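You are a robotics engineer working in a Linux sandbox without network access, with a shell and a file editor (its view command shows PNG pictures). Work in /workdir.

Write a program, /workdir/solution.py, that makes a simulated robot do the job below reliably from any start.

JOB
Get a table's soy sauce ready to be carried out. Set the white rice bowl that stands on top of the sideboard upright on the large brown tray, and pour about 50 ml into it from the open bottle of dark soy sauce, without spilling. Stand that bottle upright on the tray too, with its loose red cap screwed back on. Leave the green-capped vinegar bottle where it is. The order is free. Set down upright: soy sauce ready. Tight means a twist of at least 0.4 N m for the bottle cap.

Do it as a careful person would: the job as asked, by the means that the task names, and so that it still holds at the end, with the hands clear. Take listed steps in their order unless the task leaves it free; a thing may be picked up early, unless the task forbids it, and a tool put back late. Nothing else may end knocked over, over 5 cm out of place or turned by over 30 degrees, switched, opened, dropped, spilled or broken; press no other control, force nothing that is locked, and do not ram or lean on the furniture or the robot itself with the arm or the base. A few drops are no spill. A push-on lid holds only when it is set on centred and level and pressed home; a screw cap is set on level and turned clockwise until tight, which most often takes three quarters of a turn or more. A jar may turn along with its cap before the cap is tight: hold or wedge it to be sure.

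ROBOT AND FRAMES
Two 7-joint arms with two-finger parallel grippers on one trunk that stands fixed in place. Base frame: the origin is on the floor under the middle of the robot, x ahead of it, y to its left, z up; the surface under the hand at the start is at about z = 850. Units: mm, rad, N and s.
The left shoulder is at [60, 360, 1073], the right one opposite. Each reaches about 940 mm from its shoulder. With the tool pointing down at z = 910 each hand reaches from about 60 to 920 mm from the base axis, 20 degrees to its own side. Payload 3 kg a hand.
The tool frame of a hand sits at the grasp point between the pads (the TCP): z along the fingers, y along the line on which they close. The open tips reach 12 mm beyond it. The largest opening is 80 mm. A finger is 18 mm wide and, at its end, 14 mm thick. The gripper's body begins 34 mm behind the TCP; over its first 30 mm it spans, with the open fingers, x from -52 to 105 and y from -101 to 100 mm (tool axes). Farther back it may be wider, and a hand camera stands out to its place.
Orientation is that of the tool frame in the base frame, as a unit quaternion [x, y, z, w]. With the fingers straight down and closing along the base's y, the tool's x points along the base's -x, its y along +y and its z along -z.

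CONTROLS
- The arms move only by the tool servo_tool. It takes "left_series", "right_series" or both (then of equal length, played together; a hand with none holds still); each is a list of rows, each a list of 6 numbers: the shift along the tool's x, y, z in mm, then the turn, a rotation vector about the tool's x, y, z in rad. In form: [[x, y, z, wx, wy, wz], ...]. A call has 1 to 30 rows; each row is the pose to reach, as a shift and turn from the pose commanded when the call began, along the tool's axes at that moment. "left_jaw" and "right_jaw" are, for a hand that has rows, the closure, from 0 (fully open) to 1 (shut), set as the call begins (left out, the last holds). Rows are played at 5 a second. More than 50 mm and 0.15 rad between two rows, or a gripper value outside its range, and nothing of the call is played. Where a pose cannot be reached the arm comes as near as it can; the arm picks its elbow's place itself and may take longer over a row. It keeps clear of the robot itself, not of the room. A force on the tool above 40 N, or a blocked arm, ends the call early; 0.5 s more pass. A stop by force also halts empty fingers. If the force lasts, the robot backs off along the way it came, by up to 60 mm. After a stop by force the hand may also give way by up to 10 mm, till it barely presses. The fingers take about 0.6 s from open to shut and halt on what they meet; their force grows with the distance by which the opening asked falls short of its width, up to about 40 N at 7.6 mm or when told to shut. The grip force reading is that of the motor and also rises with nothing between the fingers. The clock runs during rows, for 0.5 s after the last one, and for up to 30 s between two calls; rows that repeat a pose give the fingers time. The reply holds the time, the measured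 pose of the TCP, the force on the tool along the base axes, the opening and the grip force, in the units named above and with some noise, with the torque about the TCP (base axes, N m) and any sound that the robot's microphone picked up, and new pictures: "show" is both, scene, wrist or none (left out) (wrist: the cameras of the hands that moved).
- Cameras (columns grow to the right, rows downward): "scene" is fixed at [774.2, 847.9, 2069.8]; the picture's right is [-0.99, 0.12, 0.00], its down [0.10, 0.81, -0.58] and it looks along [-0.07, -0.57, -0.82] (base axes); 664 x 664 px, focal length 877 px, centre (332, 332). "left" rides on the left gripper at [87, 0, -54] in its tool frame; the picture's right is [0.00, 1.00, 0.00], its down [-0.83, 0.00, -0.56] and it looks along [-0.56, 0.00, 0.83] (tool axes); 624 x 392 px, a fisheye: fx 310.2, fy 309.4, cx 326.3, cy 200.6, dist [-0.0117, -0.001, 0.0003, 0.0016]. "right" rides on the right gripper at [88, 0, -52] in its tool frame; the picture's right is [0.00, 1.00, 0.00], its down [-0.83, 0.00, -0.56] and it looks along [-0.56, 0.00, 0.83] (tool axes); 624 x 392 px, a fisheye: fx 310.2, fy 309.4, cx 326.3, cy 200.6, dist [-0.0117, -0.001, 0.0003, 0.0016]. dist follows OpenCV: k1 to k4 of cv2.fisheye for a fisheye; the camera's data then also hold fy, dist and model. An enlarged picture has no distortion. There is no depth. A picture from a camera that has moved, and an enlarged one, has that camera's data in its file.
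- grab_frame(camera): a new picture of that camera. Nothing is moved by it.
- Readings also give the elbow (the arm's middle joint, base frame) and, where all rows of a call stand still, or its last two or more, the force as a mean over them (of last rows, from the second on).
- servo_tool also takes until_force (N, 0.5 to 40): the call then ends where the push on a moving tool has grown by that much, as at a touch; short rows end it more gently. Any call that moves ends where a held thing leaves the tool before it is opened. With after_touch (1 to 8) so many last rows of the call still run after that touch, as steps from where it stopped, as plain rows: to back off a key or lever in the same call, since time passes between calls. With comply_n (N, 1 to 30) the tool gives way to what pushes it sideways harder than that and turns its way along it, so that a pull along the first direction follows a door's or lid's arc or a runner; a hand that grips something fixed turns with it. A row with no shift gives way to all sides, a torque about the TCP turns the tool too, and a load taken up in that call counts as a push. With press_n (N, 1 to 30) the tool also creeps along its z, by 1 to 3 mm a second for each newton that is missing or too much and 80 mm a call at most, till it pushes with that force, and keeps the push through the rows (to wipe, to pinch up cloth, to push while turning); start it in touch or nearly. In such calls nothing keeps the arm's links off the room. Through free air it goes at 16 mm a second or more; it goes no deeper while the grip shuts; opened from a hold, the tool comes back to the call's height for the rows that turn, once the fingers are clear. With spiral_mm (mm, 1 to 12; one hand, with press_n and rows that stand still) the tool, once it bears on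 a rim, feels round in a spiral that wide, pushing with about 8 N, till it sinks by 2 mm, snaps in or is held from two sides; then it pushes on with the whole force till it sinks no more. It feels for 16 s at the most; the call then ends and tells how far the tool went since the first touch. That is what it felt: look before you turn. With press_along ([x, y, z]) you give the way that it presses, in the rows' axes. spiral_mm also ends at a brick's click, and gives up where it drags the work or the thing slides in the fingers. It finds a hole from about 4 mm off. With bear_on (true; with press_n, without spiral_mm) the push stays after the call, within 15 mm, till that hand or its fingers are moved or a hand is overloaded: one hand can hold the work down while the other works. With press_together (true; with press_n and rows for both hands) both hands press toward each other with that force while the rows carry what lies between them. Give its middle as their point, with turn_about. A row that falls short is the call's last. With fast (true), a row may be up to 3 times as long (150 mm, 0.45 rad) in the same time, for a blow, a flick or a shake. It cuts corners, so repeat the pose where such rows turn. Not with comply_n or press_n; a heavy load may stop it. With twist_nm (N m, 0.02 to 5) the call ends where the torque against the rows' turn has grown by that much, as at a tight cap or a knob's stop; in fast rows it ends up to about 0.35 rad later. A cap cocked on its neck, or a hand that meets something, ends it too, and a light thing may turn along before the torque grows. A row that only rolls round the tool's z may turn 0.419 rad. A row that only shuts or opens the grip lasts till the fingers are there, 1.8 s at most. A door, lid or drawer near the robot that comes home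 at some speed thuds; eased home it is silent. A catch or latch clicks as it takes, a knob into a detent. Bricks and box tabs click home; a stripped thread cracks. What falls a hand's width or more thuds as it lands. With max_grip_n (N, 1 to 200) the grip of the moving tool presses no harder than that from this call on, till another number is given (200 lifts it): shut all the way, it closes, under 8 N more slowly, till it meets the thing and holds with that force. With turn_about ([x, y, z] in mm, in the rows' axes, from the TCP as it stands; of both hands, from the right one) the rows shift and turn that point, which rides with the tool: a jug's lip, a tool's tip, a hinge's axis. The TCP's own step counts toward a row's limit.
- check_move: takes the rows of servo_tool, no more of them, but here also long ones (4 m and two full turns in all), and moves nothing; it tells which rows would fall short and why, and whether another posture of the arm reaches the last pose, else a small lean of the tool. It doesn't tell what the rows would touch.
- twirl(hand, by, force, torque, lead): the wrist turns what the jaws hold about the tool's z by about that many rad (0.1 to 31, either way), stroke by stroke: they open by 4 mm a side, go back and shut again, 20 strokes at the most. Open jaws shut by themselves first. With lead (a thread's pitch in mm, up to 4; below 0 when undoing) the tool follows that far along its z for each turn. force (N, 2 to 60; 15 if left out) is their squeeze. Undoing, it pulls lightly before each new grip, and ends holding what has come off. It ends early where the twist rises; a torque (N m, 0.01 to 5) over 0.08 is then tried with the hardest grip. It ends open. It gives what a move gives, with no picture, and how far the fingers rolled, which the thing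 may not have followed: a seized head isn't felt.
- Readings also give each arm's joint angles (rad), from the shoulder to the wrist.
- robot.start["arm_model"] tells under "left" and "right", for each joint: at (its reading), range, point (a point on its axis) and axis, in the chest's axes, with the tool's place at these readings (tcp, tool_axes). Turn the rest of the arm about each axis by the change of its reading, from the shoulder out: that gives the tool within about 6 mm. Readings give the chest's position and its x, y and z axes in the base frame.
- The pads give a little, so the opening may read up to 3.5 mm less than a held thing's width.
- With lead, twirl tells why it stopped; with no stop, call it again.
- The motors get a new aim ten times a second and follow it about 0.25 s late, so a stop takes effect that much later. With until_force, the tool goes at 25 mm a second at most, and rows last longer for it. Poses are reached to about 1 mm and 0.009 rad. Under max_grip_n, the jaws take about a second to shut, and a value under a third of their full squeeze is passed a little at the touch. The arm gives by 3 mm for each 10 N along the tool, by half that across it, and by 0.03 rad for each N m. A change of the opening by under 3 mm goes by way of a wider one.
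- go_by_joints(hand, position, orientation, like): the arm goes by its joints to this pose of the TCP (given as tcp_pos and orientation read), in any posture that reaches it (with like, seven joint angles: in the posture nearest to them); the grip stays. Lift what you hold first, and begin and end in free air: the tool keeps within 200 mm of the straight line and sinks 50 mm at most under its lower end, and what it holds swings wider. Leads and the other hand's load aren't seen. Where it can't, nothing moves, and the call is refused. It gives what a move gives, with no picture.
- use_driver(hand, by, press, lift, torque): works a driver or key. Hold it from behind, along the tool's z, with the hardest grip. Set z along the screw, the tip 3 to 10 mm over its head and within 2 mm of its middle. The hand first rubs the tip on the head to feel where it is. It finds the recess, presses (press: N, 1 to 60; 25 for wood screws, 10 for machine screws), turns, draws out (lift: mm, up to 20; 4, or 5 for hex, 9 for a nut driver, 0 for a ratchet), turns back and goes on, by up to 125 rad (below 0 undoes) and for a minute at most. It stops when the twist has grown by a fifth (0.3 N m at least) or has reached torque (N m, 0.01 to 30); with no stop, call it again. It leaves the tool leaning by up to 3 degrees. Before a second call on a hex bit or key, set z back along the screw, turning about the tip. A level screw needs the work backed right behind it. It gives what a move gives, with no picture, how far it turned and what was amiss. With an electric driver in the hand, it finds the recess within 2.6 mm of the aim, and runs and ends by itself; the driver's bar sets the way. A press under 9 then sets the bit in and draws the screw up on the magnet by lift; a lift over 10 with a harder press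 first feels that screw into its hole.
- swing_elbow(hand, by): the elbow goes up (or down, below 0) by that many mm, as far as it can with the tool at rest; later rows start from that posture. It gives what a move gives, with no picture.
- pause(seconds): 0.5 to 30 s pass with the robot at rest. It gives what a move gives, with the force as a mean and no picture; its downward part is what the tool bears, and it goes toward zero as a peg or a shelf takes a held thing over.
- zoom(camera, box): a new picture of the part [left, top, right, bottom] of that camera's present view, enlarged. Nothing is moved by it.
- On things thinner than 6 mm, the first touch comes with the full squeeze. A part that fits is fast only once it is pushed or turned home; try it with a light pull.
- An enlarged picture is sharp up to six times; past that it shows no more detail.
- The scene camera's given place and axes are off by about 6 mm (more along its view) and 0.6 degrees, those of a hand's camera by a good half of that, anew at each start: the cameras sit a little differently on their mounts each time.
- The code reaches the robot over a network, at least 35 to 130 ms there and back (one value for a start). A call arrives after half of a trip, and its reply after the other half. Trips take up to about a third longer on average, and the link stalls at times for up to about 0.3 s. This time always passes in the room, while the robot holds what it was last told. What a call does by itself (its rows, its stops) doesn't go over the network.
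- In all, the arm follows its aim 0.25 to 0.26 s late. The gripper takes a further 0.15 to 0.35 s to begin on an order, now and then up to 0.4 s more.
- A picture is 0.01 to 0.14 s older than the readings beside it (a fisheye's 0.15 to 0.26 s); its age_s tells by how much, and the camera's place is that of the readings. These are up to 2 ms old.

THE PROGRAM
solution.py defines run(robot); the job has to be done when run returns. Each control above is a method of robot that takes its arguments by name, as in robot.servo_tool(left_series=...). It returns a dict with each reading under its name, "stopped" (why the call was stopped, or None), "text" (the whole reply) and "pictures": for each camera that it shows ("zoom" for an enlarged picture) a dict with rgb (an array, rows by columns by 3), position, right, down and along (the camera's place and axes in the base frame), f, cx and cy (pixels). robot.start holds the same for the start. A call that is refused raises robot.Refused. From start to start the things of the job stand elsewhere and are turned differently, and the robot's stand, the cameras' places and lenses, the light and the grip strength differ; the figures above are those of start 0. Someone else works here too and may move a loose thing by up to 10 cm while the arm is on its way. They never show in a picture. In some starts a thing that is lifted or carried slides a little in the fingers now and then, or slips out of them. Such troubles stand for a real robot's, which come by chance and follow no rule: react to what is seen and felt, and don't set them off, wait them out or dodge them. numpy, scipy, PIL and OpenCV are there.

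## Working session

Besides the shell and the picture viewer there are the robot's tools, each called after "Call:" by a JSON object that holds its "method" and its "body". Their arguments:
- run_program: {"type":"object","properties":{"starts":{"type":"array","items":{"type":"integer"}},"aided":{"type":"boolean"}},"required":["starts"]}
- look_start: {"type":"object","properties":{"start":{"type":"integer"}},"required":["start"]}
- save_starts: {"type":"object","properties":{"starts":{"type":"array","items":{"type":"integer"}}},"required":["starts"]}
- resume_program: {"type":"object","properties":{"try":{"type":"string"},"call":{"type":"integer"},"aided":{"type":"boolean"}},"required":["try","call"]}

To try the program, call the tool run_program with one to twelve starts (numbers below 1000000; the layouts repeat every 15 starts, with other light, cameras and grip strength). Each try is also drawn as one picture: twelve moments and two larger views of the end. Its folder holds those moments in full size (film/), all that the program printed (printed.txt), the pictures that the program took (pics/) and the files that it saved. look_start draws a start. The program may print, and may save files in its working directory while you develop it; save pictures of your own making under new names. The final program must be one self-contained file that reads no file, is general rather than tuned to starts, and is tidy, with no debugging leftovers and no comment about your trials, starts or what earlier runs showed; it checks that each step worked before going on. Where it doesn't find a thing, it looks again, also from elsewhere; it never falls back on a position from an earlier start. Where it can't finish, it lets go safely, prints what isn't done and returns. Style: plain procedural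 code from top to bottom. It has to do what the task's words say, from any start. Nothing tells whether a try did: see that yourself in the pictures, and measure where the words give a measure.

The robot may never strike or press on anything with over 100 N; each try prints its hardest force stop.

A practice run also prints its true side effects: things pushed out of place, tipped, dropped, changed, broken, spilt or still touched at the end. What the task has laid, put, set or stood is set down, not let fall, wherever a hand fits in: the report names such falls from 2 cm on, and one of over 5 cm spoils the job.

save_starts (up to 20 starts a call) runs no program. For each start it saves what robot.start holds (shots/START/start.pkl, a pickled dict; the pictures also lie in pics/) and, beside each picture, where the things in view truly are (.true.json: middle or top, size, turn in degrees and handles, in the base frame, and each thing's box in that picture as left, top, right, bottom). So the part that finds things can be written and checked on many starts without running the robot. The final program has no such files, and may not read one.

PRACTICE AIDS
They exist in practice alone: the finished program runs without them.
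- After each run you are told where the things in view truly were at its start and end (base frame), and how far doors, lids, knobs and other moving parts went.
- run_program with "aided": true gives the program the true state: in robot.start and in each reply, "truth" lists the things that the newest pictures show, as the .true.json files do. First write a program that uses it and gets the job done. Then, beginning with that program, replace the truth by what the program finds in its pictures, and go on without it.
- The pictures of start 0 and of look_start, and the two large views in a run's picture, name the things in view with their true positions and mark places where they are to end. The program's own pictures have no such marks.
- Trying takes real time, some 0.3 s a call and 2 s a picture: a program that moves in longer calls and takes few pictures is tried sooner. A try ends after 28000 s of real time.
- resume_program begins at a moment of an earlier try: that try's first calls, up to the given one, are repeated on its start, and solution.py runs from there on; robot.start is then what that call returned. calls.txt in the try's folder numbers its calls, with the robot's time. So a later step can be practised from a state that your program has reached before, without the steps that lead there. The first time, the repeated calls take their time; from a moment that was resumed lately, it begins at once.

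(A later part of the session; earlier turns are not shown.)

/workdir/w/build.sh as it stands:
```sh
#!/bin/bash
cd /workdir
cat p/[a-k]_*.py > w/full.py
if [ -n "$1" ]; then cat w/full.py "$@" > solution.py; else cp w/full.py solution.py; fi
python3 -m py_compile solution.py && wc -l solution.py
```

View /workdir/runs/029_start125/film.png

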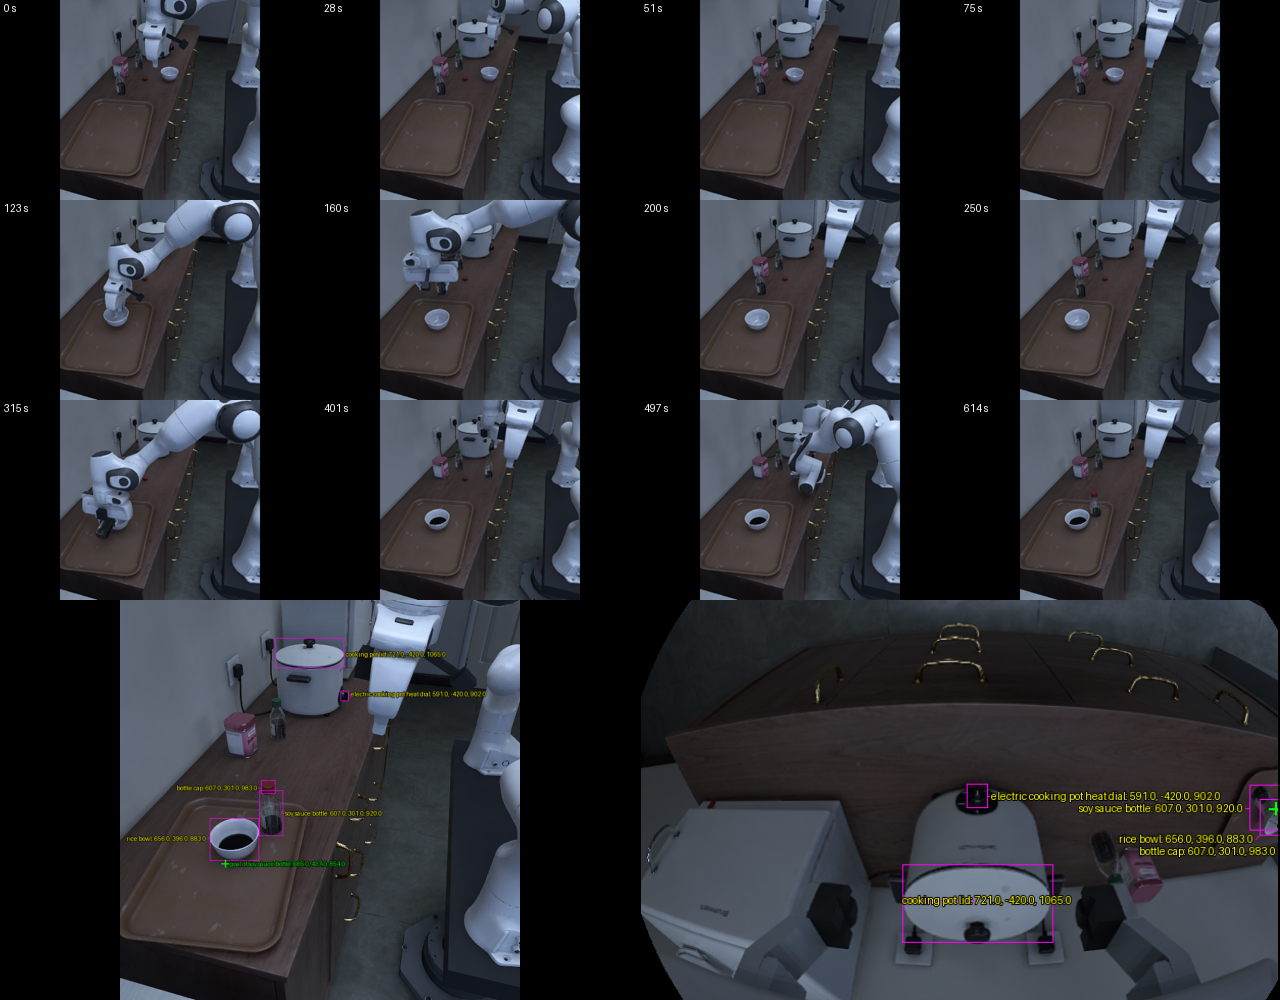

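```bash
cd /workdir && bash w/build.sh && cp -r p p_030 && python3 -m pyflakes solution.py 2>&1 | head; python3 -c "import ast;ast.parse(open('solution.py').read())"; tail -5 solution.py; awk 'length>130' solution.py | wc -l
```

```text
1433 solution.py
python3.13: No module named pyflakes
    try:
        clear_hands(robot)
    except (Trouble, robot.Refused) as trouble:
        print(f'The hands could not be cleared: {trouble}.')
    print('Not done: ' + '; '.join(words for words, _ in steps_left()) + '.')
0
```

Call:
{"method": "run_program", "body": {"starts": [128,129,130,131,132,133,134,135,136,137,138,139]}}

```text
start 128: the program ran to its end; ended at 441 s after 225 calls; force stops 0; side effects: none; picture: runs/030_start128/film.png
truly, at the start (base frame, mm): rice bowl middle [743.0, -74.0, 879.0], turned 89.0 degrees; tray top [744.0, 350.0, 854.0], turned 76.0 degrees; soy sauce bottle middle [593.0, -117.0, 916.0], turned 144.0 degrees; bottle cap middle [850.0, -280.0, 978.0], turned 90.0 degrees; cooking pot lid middle [821.0, -470.0, 1065.0], turned -90.0 degrees; vinegar bottle middle [850.0, -280.0, 916.0], turned 90.0 degrees; bottle cap middle [770.0, -160.0, 858.0], turned 90.0 degrees; canteen tray middle [744.0, 350.0, 861.0], turned 76.0 degrees; electric cooking pot heat dial middle [691.0, -470.0, 902.0], turned to 210.0 degrees (shut 210.0, open 0.0); lid middle [928.0, -80.0, 957.0], turned -95.0 degrees; electric cooking pot middle [821.0, -470.0, 945.0], turned -90.0 degrees; electric cooking pot plug middle [1038.0, -310.0, 1020.0], turned -90.0 degrees; tea tin middle [928.0, -80.0, 906.0], turned -95.0 degrees
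truly, at the end (base frame, mm): rice bowl middle [716.0, 384.0, 883.0], turned 87.0 degrees; tray top [744.0, 350.0, 854.0], turned 76.0 degrees; soy sauce bottle middle [684.0, 237.0, 920.0], turned 167.0 degrees
truly, parts that move: electric cooking pot heat dial turns from 210 (shut) to 0 (open) degrees: 210 at the start, 210 to 210 on the way, 210 at the end; top left sideboard drawer slides from 0 (shut) to 388 (open) mm: 0 at the start, 0 to 0 on the way, 0 at the end; top right sideboard drawer slides from 0 (shut) to 388 (open) mm: 0 at the start, 0 to 0 on the way, 0 at the end
The bowl holds about 52 ml.
Soy sauce ready.

start 129: the program ran to its end; ended at 538 s after 286 calls; force stops 0; side effects: none; picture: runs/030_start129/film.png
truly, at the start (base frame, mm): rice bowl middle [776.0, -176.0, 879.0], turned -84.0 degrees; tray top [763.0, 246.0, 854.0], turned -176.0 degrees; soy sauce bottle middle [689.0, -31.0, 916.0], turned -84.0 degrees; cooking pot lid middle [771.0, -420.0, 1065.0], turned -90.0 degrees; electric cooking pot heat dial middle [641.0, -420.0, 902.0], turned to 210.0 degrees (shut 210.0, open 0.0); canteen tray middle [763.0, 246.0, 861.0], turned -176.0 degrees; bottle cap middle [874.0, -180.0, 978.0], turned 90.0 degrees; electric cooking pot middle [771.0, -420.0, 945.0], turned -90.0 degrees; bottle cap middle [794.0, -60.0, 858.0], turned 90.0 degrees
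truly, at the end (base frame, mm): rice bowl middle [675.0, 267.0, 883.0], turned -80.0 degrees; tray top [763.0, 246.0, 854.0], turned -176.0 degrees; soy sauce bottle middle [646.0, 157.0, 920.0], turned -75.0 degrees
truly, parts that move: electric cooking pot heat dial turns from 210 (shut) to 0 (open) degrees: 210 at the start, 210 to 210 on the way, 210 at the end; top left sideboard drawer slides from 0 (shut) to 388 (open) mm: 0 at the start, 0 to 0 on the way, 0 at the end; top right sideboard drawer slides from 0 (shut) to 388 (open) mm: 0 at the start, 0 to 0 on the way, 0 at the end
Trying again: the bottle slipped in the left hand.
The bowl holds about 50 ml.
Soy sauce ready.

start 130: the program ran to its end; ended at 440 s after 220 calls; force stops 0; side effects: none; picture: runs/030_start130/film.png
truly, at the start (base frame, mm): rice bowl middle [507.0, -152.0, 879.0], turned -146.0 degrees; tray top [708.0, 389.0, 854.0], turned 104.0 degrees; soy sauce bottle middle [490.0, 28.0, 916.0], turned -119.0 degrees; bottle cap middle [750.0, -201.0, 978.0], turned 90.0 degrees; cooking pot lid middle [721.0, -470.0, 1065.0], turned -90.0 degrees; vinegar bottle middle [750.0, -201.0, 916.0], turned 90.0 degrees; lid middle [828.0, -80.0, 957.0], turned -95.0 degrees; canteen tray middle [708.0, 389.0, 861.0], turned 104.0 degrees; bottle cap middle [670.0, -81.0, 858.0], turned 90.0 degrees; electric cooking pot plug middle [938.0, -310.0, 1020.0], turned -90.0 degrees; electric cooking pot heat dial middle [591.0, -470.0, 902.0], turned to 210.0 degrees (shut 210.0, open 0.0); electric cooking pot middle [721.0, -470.0, 945.0], turned -90.0 degrees; tea tin middle [828.0, -80.0, 906.0], turned -95.0 degrees; electric cooking pot cord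 middle [884.0, -356.0, 883.0]
truly, at the end (base frame, mm): rice bowl middle [672.0, 395.0, 883.0], turned -157.0 degrees; tray top [708.0, 389.0, 854.0], turned 104.0 degrees; soy sauce bottle middle [684.0, 259.0, 920.0], turned -124.0 degrees; cooking pot lid middle [721.0, -470.0, 1065.0], turned -90.0 degrees; electric cooking pot heat dial middle [591.0, -470.0, 902.0], turned to 210.0 degrees (shut 210.0, open 0.0)
truly, parts that move: electric cooking pot heat dial turns from 210 (shut) to 0 (open) degrees: 210 at the start, 210 to 210 on the way, 210 at the end; top left sideboard drawer slides from 0 (shut) to 388 (open) mm: 0 at the start, 0 to 0 on the way, 0 at the end; top right sideboard drawer slides from 0 (shut) to 388 (open) mm: 0 at the start, 0 to 0 on the way, 0 at the end
The bowl holds about 52 ml.
Soy sauce ready.

start 131: the program ran to its end; ended at 497 s after 256 calls; force stops 0; side effects: none; picture: runs/030_start131/film.png
truly, at the start (base frame, mm): rice bowl middle [546.0, -241.0, 879.0], turned 75.0 degrees; tray top [815.0, 333.0, 854.0], turned -94.0 degrees; soy sauce bottle middle [545.0, 120.0, 916.0], turned 163.0 degrees; cooking pot lid middle [771.0, -470.0, 1065.0], turned -90.0 degrees; bottle cap middle [876.0, -230.0, 978.0], turned 90.0 degrees; electric cooking pot heat dial middle [641.0, -470.0, 902.0], turned to 210.0 degrees (shut 210.0, open 0.0); lid middle [878.0, -80.0, 957.0], turned -95.0 degrees; electric cooking pot middle [771.0, -470.0, 945.0], turned -90.0 degrees; vinegar bottle middle [876.0, -230.0, 916.0], turned 90.0 degrees; bottle cap middle [796.0, -110.0, 858.0], turned 90.0 degrees; electric cooking pot plug middle [988.0, -310.0, 1020.0], turned -90.0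 degrees; tea tin middle [878.0, -80.0, 906.0], turned -95.0 degrees
truly, at the end (base frame, mm): rice bowl middle [791.0, 403.0, 883.0], turned 78.0 degrees; tray top [815.0, 333.0, 854.0], turned -94.0 degrees; soy sauce bottle middle [747.0, 219.0, 920.0], turned 149.0 degrees
truly, parts that move: electric cooking pot heat dial turns from 210 (shut) to 0 (open) degrees: 210 at the start, 210 to 210 on the way, 210 at the end; top left sideboard drawer slides from 0 (shut) to 388 (open) mm: 0 at the start, 0 to 0 on the way, 0 at the end; top right sideboard drawer slides from 0 (shut) to 388 (open) mm: 0 at the start, 0 to 0 on the way, 0 at the end
The bowl holds about 51 ml.
Trying again: the cap slipped in the right hand.
Soy sauce ready.

start 132: the program ran to its end; ended at 437 s after 218 calls; force stops 0; side effects: none; picture: runs/030_start132/film.png
truly, at the start (base frame, mm): rice bowl middle [666.0, -242.0, 879.0], turned 135.0 degrees; tray top [668.0, 331.0, 854.0], turned 10.0 degrees; soy sauce bottle middle [645.0, -85.0, 916.0], turned 176.0 degrees; bottle cap middle [800.0, -232.0, 978.0], turned 90.0 degrees; cooking pot lid middle [771.0, -520.0, 1065.0], turned -90.0 degrees; canteen tray middle [668.0, 331.0, 861.0], turned 10.0 degrees; vinegar bottle middle [800.0, -232.0, 916.0], turned 90.0 degrees; lid middle [878.0, -130.0, 957.0], turned -95.0 degrees; bottle cap middle [720.0, -112.0, 858.0], turned 90.0 degrees; electric cooking pot heat dial middle [641.0, -520.0, 902.0], turned to 210.0 degrees (shut 210.0, open 0.0); tea tin middle [878.0, -130.0, 906.0], turned -95.0 degrees; electric cooking pot plug middle [988.0, -360.0, 1020.0], turned -90.0 degrees; electric cooking pot middle [771.0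, -520.0, 945.0], turned -90.0 degrees
truly, at the end (base frame, mm): rice bowl middle [676.0, 372.0, 883.0], turned 138.0 degrees; tray top [668.0, 331.0, 854.0], turned 10.0 degrees; soy sauce bottle middle [566.0, 251.0, 920.0], turned 175.0 degrees; bottle cap middle [566.0, 251.0, 983.0], turned -47.0 degrees
truly, parts that move: electric cooking pot heat dial turns from 210 (shut) to 0 (open) degrees: 210 at the start, 210 to 210 on the way, 210 at the end; top left sideboard drawer slides from 0 (shut) to 388 (open) mm: 0 at the start, 0 to 0 on the way, 0 at the end; top right sideboard drawer slides from 0 (shut) to 388 (open) mm: 0 at the start, 0 to 0 on the way, 0 at the end
The bowl holds about 49 ml.
Soy sauce ready.

start 133: the program ran to its end; ended at 591 s after 330 calls; force stops 0; side effects: none; picture: runs/030_start133/film.png
truly, at the start (base frame, mm): rice bowl middle [546.0, -256.0, 879.0], turned -94.0 degrees; tray top [738.0, 316.0, 854.0], turned 148.0 degrees; soy sauce bottle middle [767.0, -88.0, 916.0], turned -96.0 degrees; bottle cap middle [765.0, -230.0, 978.0], turned 90.0 degrees; vinegar bottle middle [765.0, -230.0, 916.0], turned 90.0 degrees; cooking pot lid middle [771.0, -470.0, 1065.0], turned -90.0 degrees; canteen tray middle [738.0, 316.0, 861.0], turned 148.0 degrees; bottle cap middle [685.0, -110.0, 858.0], turned 90.0 degrees; electric cooking pot heat dial middle [641.0, -470.0, 902.0], turned to 210.0 degrees (shut 210.0, open 0.0); lid middle [878.0, -80.0, 957.0], turned -95.0 degrees; electric cooking pot middle [771.0, -470.0, 945.0], turned -90.0 degrees
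truly, at the end (base frame, mm): rice bowl middle [678.0, 393.0, 883.0], turned -100.0 degrees; tray top [738.0, 316.0, 854.0], turned 148.0 degrees; soy sauce bottle middle [716.0, 247.0, 920.0], turned -116.0 degrees
truly, parts that move: electric cooking pot heat dial turns from 210 (shut) to 0 (open) degrees: 210 at the start, 210 to 210 on the way, 210 at the end; top left sideboard drawer slides from 0 (shut) to 388 (open) mm: 0 at the start, 0 to 0 on the way, 0 at the end; top right sideboard drawer slides from 0 (shut) to 388 (open) mm: 0 at the start, 0 to 0 on the way, 0 at the end
The bowl holds about 49 ml.
Trying again: the bottle slipped in the left hand.
Trying again: the bottle slipped in the left hand.
Soy sauce ready.

start 134: the program ran to its end; ended at 417 s after 213 calls; force stops 0; side effects: none; picture: runs/030_start134/film.png
truly, at the start (base frame, mm): rice bowl middle [682.0, -231.0, 879.0], turned 17.0 degrees; tray top [757.0, 260.0, 854.0], turned -90.0 degrees; soy sauce bottle middle [532.0, 126.0, 916.0], turned 45.0 degrees; bottle cap middle [829.0, -230.0, 978.0], turned 90.0 degrees; cooking pot lid middle [771.0, -470.0, 1065.0], turned -90.0 degrees; vinegar bottle middle [829.0, -230.0, 916.0], turned 90.0 degrees; bottle cap middle [749.0, -110.0, 858.0], turned 90.0 degrees; lid middle [878.0, -80.0, 957.0], turned -95.0 degrees; electric cooking pot heat dial middle [641.0, -470.0, 902.0], turned to 210.0 degrees (shut 210.0, open 0.0); tea tin middle [878.0, -80.0, 906.0], turned -95.0 degrees; electric cooking pot middle [771.0, -470.0, 945.0], turned -90.0 degrees; electric cooking pot plug middle [988.0, -310.0, 1020.0], turned -90.0 degrees; canteen tray middle [757.0, 260.0, 861.0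], turned -90.0 degrees; electric cooking pot cord middle [934.0, -356.0, 883.0]
truly, at the end (base frame, mm): rice bowl middle [731.0, 354.0, 883.0], turned 24.0 degrees; tray top [757.0, 260.0, 854.0], turned -90.0 degrees; soy sauce bottle middle [699.0, 148.0, 920.0], turned 37.0 degrees
truly, parts that move: electric cooking pot heat dial turns from 210 (shut) to 0 (open) degrees: 210 at the start, 210 to 210 on the way, 210 at the end; top left sideboard drawer slides from 0 (shut) to 388 (open) mm: 0 at the start, 0 to 0 on the way, 0 at the end; top right sideboard drawer slides from 0 (shut) to 388 (open) mm: 0 at the start, 0 to 0 on the way, 0 at the end
The bowl holds about 52 ml.
Soy sauce ready.

start 135: the program ran to its end; ended at 532 s after 274 calls; force stops 0; side effects: none; picture: runs/030_start135/film.png
truly, at the start (base frame, mm): rice bowl middle [599.0, -185.0, 879.0], turned 113.0 degrees; tray top [793.0, 290.0, 854.0], turned 15.0 degrees; soy sauce bottle middle [774.0, -15.0, 916.0], turned 146.0 degrees; cooking pot lid middle [821.0, -470.0, 1065.0], turned -90.0 degrees; electric cooking pot heat dial middle [691.0, -470.0, 902.0], turned to 210.0 degrees (shut 210.0, open 0.0); bottle cap middle [915.0, -230.0, 978.0], turned 90.0 degrees; electric cooking pot middle [821.0, -470.0, 945.0], turned -90.0 degrees; canteen tray middle [793.0, 290.0, 861.0], turned 15.0 degrees; vinegar bottle middle [915.0, -230.0, 916.0], turned 90.0 degrees
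truly, at the end (base frame, mm): rice bowl middle [709.0, 302.0, 883.0], turned 116.0 degrees; tray top [793.0, 290.0, 854.0], turned 15.0 degrees; soy sauce bottle middle [700.0, 190.0, 920.0], turned 145.0 degrees
truly, parts that move: electric cooking pot heat dial turns from 210 (shut) to 0 (open) degrees: 210 at the start, 210 to 210 on the way, 210 at the end; top left sideboard drawer slides from 0 (shut) to 388 (open) mm: 0 at the start, 0 to 0 on the way, 0 at the end; top right sideboard drawer slides from 0 (shut) to 388 (open) mm: 0 at the start, 0 to 0 on the way, 0 at the end
Trying again: the bowl is not standing where it was.
The bowl holds about 49 ml.
Soy sauce ready.

start 136: the program ran to its end; ended at 488 s after 243 calls; force stops 0; side effects: none; picture: runs/030_start136/film.png
truly, at the start (base frame, mm): rice bowl middle [579.0, -394.0, 879.0], turned 81.0 degrees; tray top [702.0, 242.0, 854.0], turned 95.0 degrees; soy sauce bottle middle [734.0, -139.0, 916.0], turned -81.0 degrees; bottle cap middle [736.0, -280.0, 978.0], turned 90.0 degrees; canteen tray middle [702.0, 242.0, 861.0], turned 95.0 degrees; cooking pot lid middle [771.0, -520.0, 1065.0], turned -90.0 degrees; electric cooking pot heat dial middle [641.0, -520.0, 902.0], turned to 210.0 degrees (shut 210.0, open 0.0); vinegar bottle middle [736.0, -280.0, 916.0], turned 90.0 degrees; bottle cap middle [656.0, -160.0, 858.0], turned 90.0 degrees; electric cooking pot middle [771.0, -520.0, 945.0], turned -90.0 degrees
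truly, at the end (base frame, mm): rice bowl middle [654.0, 329.0, 883.0], turned 84.0 degrees; tray top [702.0, 242.0, 854.0], turned 95.0 degrees; soy sauce bottle middle [644.0, 120.0, 920.0], turned -80.0 degrees
truly, parts that move: electric cooking pot heat dial turns from 210 (shut) to 0 (open) degrees: 210 at the start, 210 to 210 on the way, 210 at the end; top left sideboard drawer slides from 0 (shut) to 388 (open) mm: 0 at the start, 0 to 0 on the way, 0 at the end; top right sideboard drawer slides from 0 (shut) to 388 (open) mm: 0 at the start, 0 to 0 on the way, 0 at the end
The bowl holds about 52 ml.
Soy sauce ready.

start 137: the program ran to its end; ended at 519 s after 267 calls; force stops 0; side effects: none; picture: runs/030_start137/film.png
truly, at the start (base frame, mm): rice bowl middle [545.0, -153.0, 879.0], turned -96.0 degrees; tray top [712.0, 381.0, 854.0], turned 78.0 degrees; soy sauce bottle middle [552.0, 20.0, 916.0], turned -44.0 degrees; cooking pot lid middle [771.0, -470.0, 1065.0], turned -90.0 degrees; bottle cap middle [858.0, -230.0, 978.0], turned 90.0 degrees; canteen tray middle [712.0, 381.0, 861.0], turned 78.0 degrees; lid middle [878.0, -80.0, 957.0], turned -95.0 degrees; vinegar bottle middle [858.0, -230.0, 916.0], turned 90.0 degrees; electric cooking pot heat dial middle [641.0, -470.0, 902.0], turned to 210.0 degrees (shut 210.0, open 0.0); electric cooking pot plug middle [988.0, -310.0, 1020.0], turned -90.0 degrees; electric cooking pot middle [771.0, -470.0, 945.0], turned -90.0 degrees; bottle cap middle [778.0, -110.0, 858.0], turned 90.0 degrees; tea tin middle [878.0, -80.0, 906.0], turned -95.0 degrees
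truly, at the end (base frame, mm): rice bowl middle [681.0, 386.0, 883.0], turned -99.0 degrees; tray top [712.0, 381.0, 854.0], turned 79.0 degrees; soy sauce bottle middle [653.0, 270.0, 920.0], turned -38.0 degrees; bottle cap middle [653.0, 270.0, 983.0], turned 163.0 degrees
truly, parts that move: electric cooking pot heat dial turns from 210 (shut) to 0 (open) degrees: 210 at the start, 210 to 210 on the way, 210 at the end; top left sideboard drawer slides from 0 (shut) to 388 (open) mm: 0 at the start, 0 to 0 on the way, 0 at the end; top right sideboard drawer slides from 0 (shut) to 388 (open) mm: 0 at the start, 0 to 0 on the way, 0 at the end
The bowl holds about 52 ml.
Soy sauce ready.

start 138: the program ran to its end; ended at 489 s after 249 calls; force stops 0; side effects: none; picture: runs/030_start138/film.png
truly, at the start (base frame, mm): rice bowl middle [673.0, -221.0, 879.0], turned 153.0 degrees; tray top [766.0, 232.0, 854.0], turned 1.0 degrees; soy sauce bottle middle [646.0, 10.0, 916.0], turned 46.0 degrees; cooking pot lid middle [821.0, -470.0, 1065.0], turned -90.0 degrees; electric cooking pot heat dial middle [691.0, -470.0, 902.0], turned to 210.0 degrees (shut 210.0, open 0.0); bottle cap middle [893.0, -230.0, 978.0], turned 90.0 degrees; canteen tray middle [766.0, 232.0, 861.0], turned 1.0 degrees; electric cooking pot middle [821.0, -470.0, 945.0], turned -90.0 degrees; vinegar bottle middle [893.0, -230.0, 916.0], turned 90.0 degrees; bottle cap middle [813.0, -110.0, 858.0], turned 90.0 degrees
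truly, at the end (base frame, mm): rice bowl middle [676.0, 264.0, 883.0], turned 153.0 degrees; tray top [766.0, 232.0, 854.0], turned 1.0 degrees; soy sauce bottle middle [635.0, 158.0, 920.0], turned 53.0 degrees
truly, parts that move: electric cooking pot heat dial turns from 210 (shut) to 0 (open) degrees: 210 at the start, 210 to 210 on the way, 210 at the end; top left sideboard drawer slides from 0 (shut) to 388 (open) mm: 0 at the start, 0 to 0 on the way, 0 at the end; top right sideboard drawer slides from 0 (shut) to 388 (open) mm: 0 at the start, 0 to 0 on the way, 0 at the end
The bowl holds about 50 ml.
Trying again: the cap has to be gripped another way.
Soy sauce ready.

start 139: the program ran to its end; ended at 472 s after 250 calls; force stops 0; side effects: none; picture: runs/030_start139/film.png
truly, at the start (base frame, mm): rice bowl middle [627.0, -227.0, 879.0], turned -151.0 degrees; tray top [745.0, 370.0, 854.0], turned -146.0 degrees; soy sauce bottle middle [820.0, -19.0, 916.0], turned 162.0 degrees; bottle cap middle [813.0, -230.0, 978.0], turned 90.0 degrees; canteen tray middle [745.0, 370.0, 861.0], turned -146.0 degrees; bottle cap middle [733.0, -110.0, 858.0], turned 90.0 degrees; vinegar bottle middle [813.0, -230.0, 916.0], turned 90.0 degrees
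truly, at the end (base frame, mm): rice bowl middle [684.0, 362.0, 883.0], turned -151.0 degrees; tray top [745.0, 370.0, 854.0], turned -146.0 degrees; soy sauce bottle middle [687.0, 240.0, 920.0], turned 175.0 degrees
truly, parts that move: electric cooking pot heat dial turns from 210 (shut) to 0 (open) degrees: 210 at the start, 210 to 210 on the way, 210 at the end; top left sideboard drawer slides from 0 (shut) to 388 (open) mm: 0 at the start, 0 to 0 on the way, 0 at the end; top right sideboard drawer slides from 0 (shut) to 388 (open) mm: 0 at the start, 0 to 0 on the way, 0 at the end
Trying again: the bowl has been moved.
The bowl holds about 49 ml.
Soy sauce ready.
```

```bash
cd /workdir && ls runs/030_start128/film runs/030_start128/pics | tail -32 | tr '\n' ' '; cat > w/ends.py <<'EOF'
import sys,glob,json
import numpy as np
from PIL import Image,ImageDraw
runs=sys.argv[2:]
tiles=[]
for r in runs:
    im=Image.open(r+'/film.png').convert('RGB')
    t=im.crop((120,620,440,960)).resize((400,425))
    ImageDraw.Draw(t).text((4,4),r[5:],fill=(255,255,255))
    tiles.append(t)
W=4; H=(len(tiles)+W-1)//W
out=Image.new('RGB',(W*400,H*425))
for k,t in enumerate(tiles): out.paste(t,((k%W)*400,(k//W)*425))
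out.save(sys.argv[1])
EOF
python3 w/ends.py w/ends_030.png runs/030_*
```

```text
164_zoom.json 164_zoom.png 166_left.json 166_left.png 167_zoom.json 167_zoom.png 173_right.json 173_right.png 174_zoom.json 174_zoom.png 226_left.json 226_left.png 227_zoom.json 227_zoom.png 229_left.json 229_left.png 230_zoom.json 230_zoom.png 237_left.json 237_left.png 242_left.json 242_left.png 243_zoom.json 243_zoom.png 248_left.json 248_left.png 250_left.json 250_left.png 254_right.json 254_right.png 256_right.json 256_right.png 
```

View /workdir/w/ends_030.png

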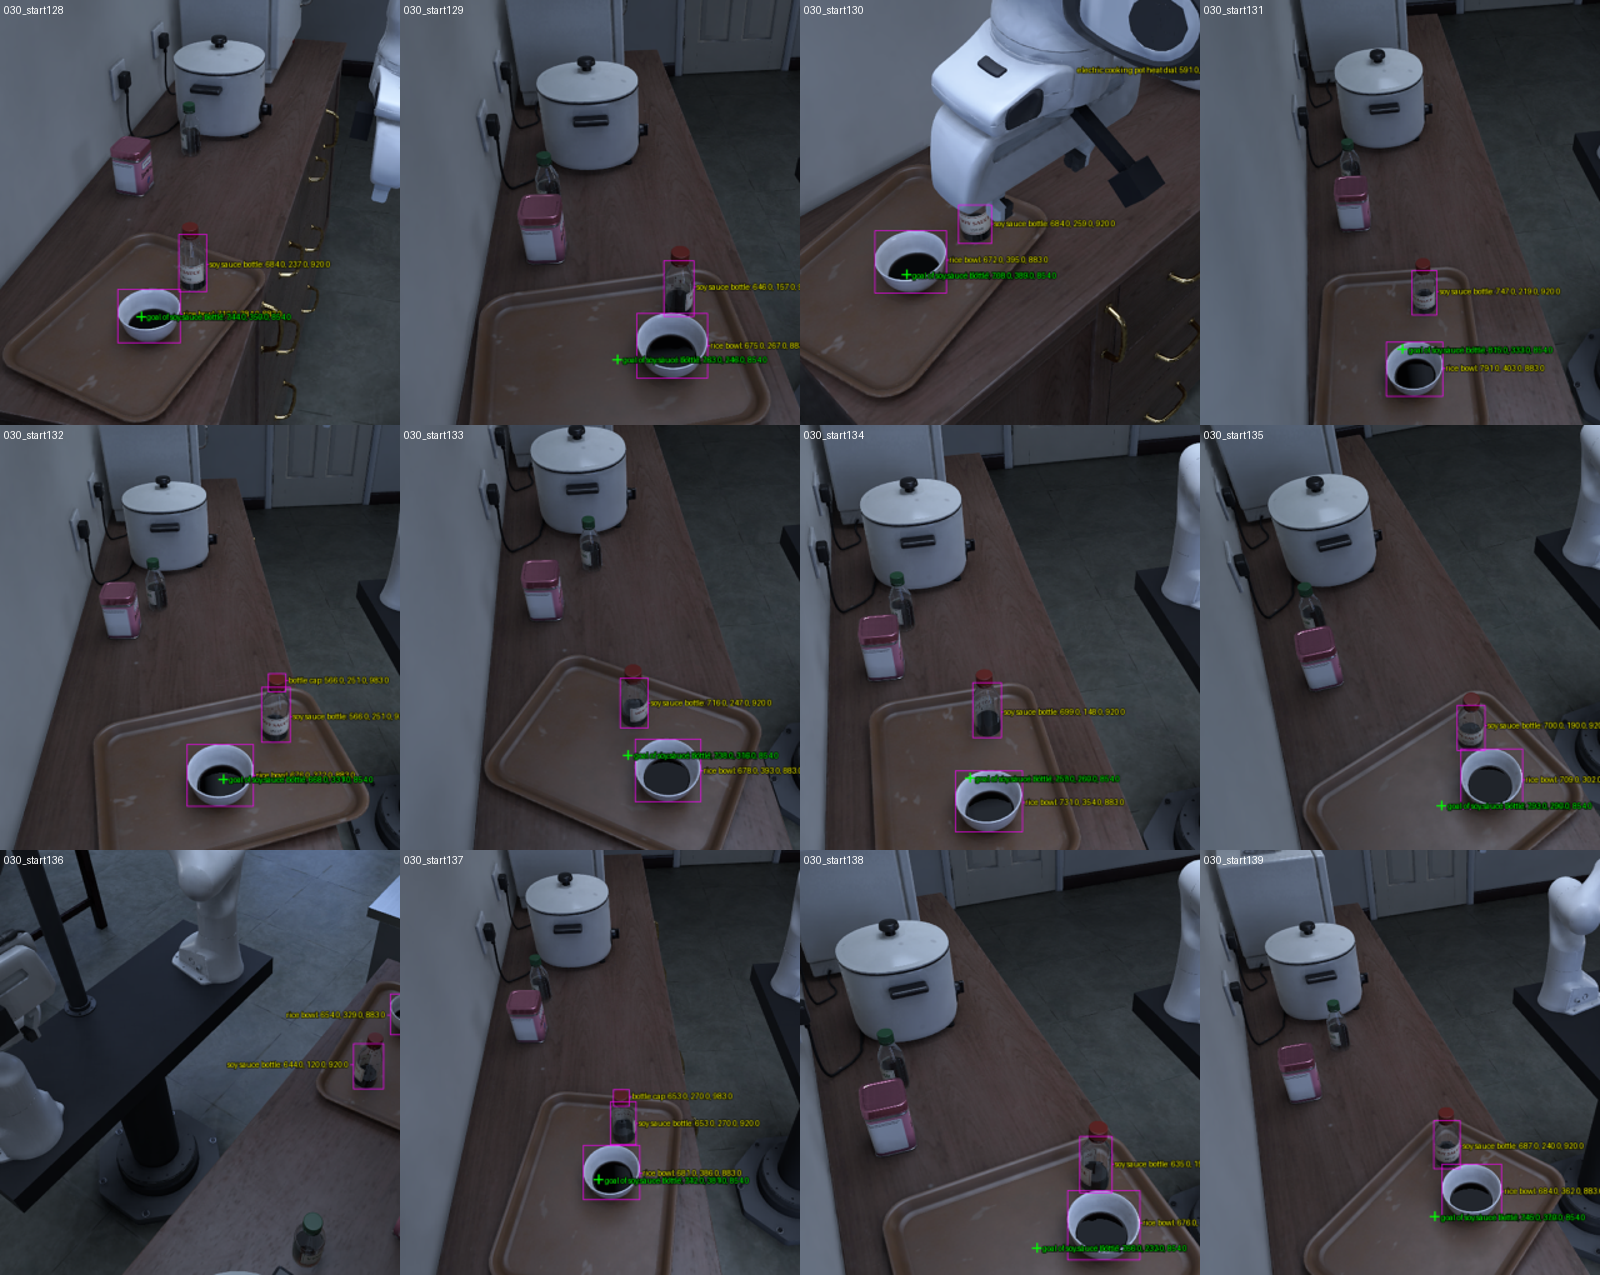

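View /workdir/runs/030_start130/film.png

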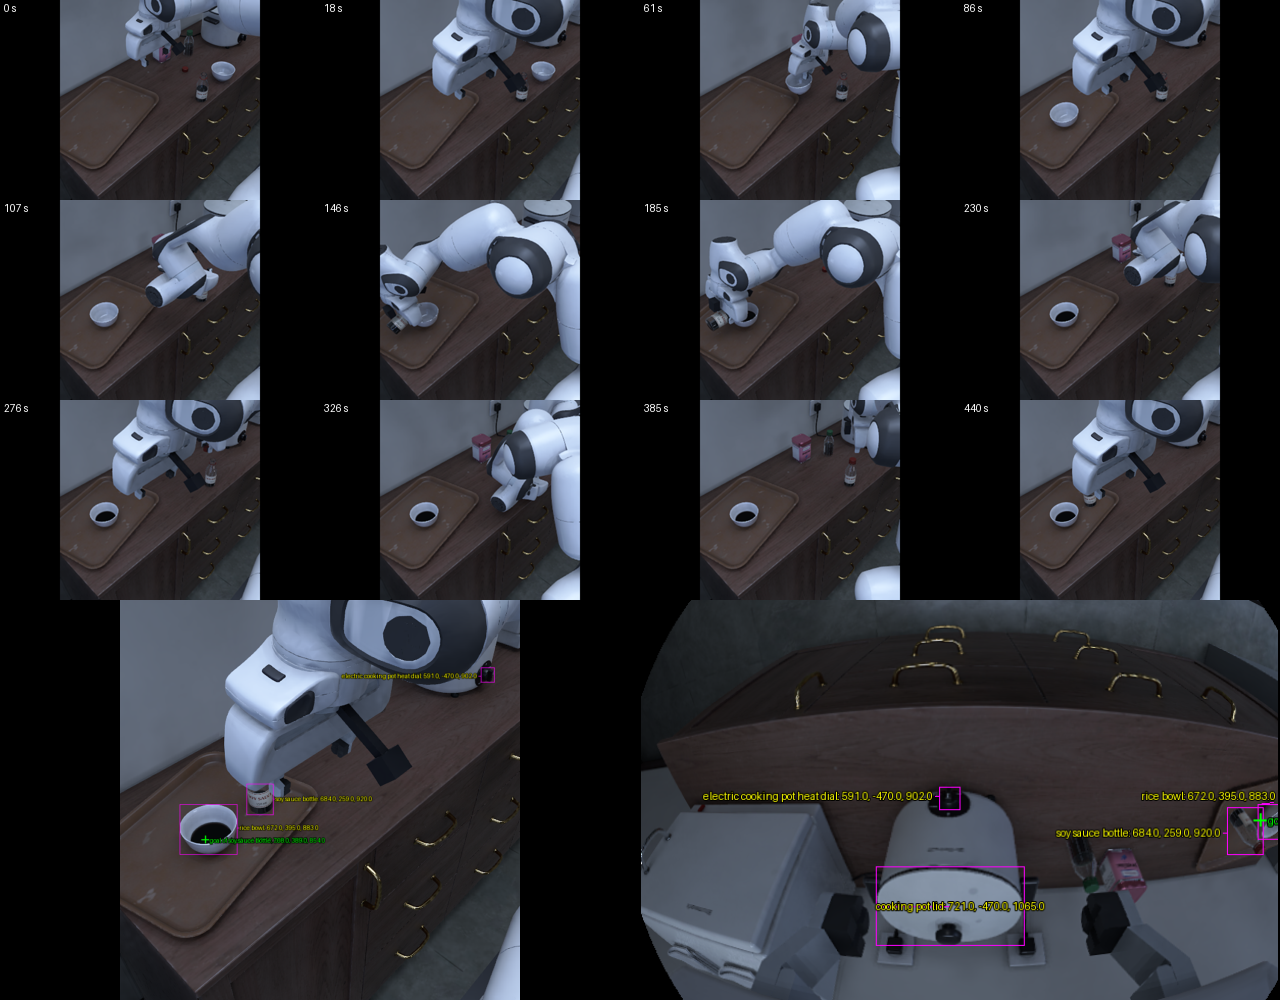

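View /workdir/runs/030_start133/film.png

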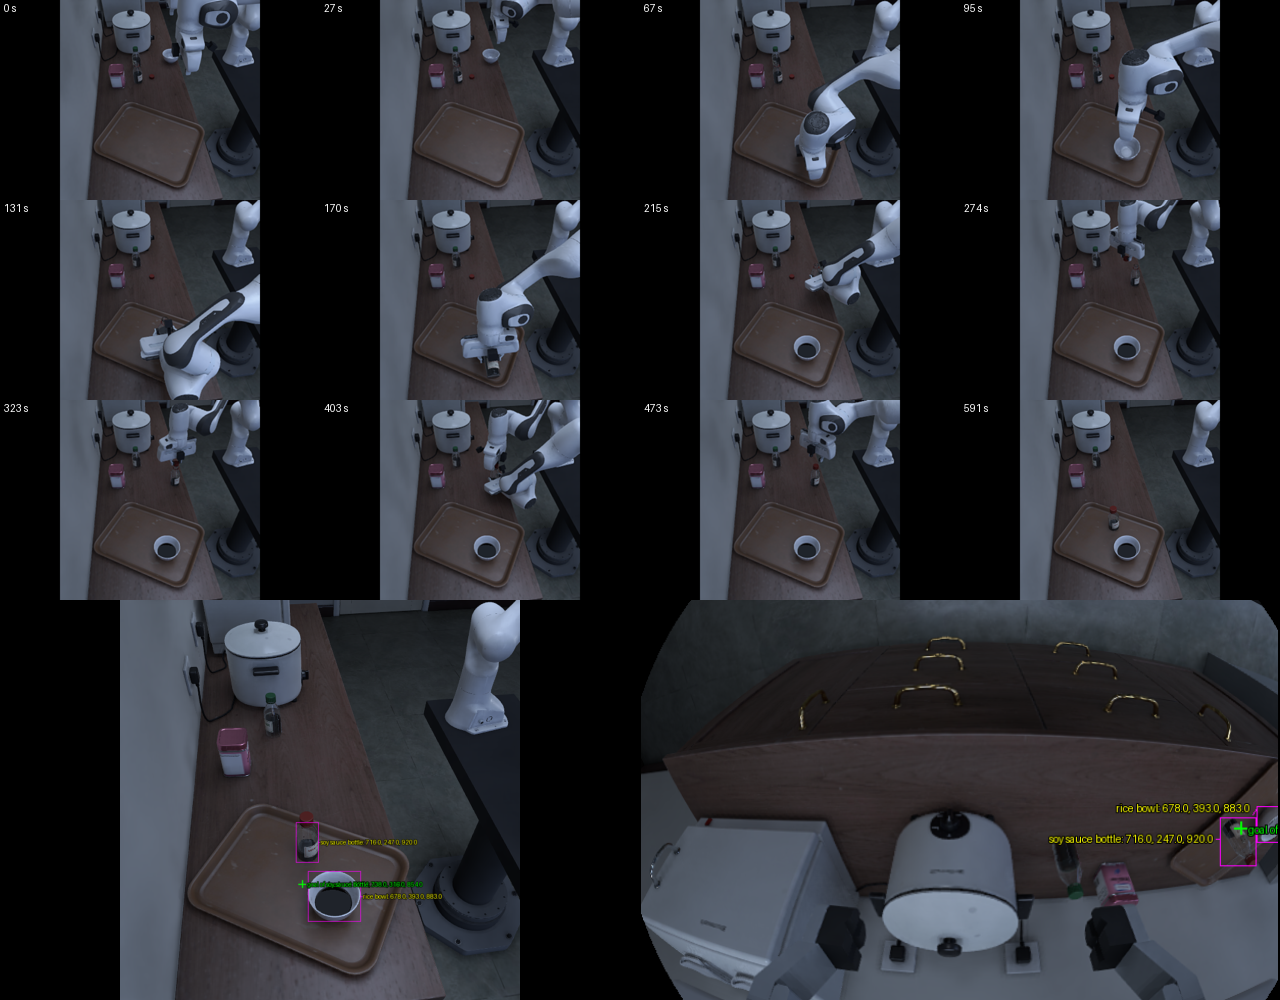

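```bash
cd /workdir && for s in 129 131 133; do echo == $s; cat runs/030_start$s/printed.txt; grep -n "pause" runs/030_start$s/calls.txt; done; ls runs/030_start130/pics | tail -14 | tr '\n' ' '; tail -5 runs/030_start130/calls.txt
```

```text
== 129
Trying again: the bottle slipped in the left hand.
The bowl holds about 50 ml.
Soy sauce ready.
== 131
The bowl holds about 51 ml.
Trying again: the cap slipped in the right hand.
Soy sauce ready.
== 133
The bowl holds about 49 ml.
Trying again: the bottle slipped in the left hand.
Trying again: the bottle slipped in the left hand.
Soy sauce ready.
282:282 513.0 s pause
233_left.json 233_left.png 237_left.json 237_left.png 238_zoom.json 238_zoom.png 243_left.json 243_left.png 245_left.json 245_left.png 250_right.json 250_right.png 252_right.json 252_right.png 216 435.0 s go_by_joints
217 435.1 s grab_frame
218 437.1 s go_by_joints
219 437.2 s grab_frame
220 440.0 s go_by_joints
```

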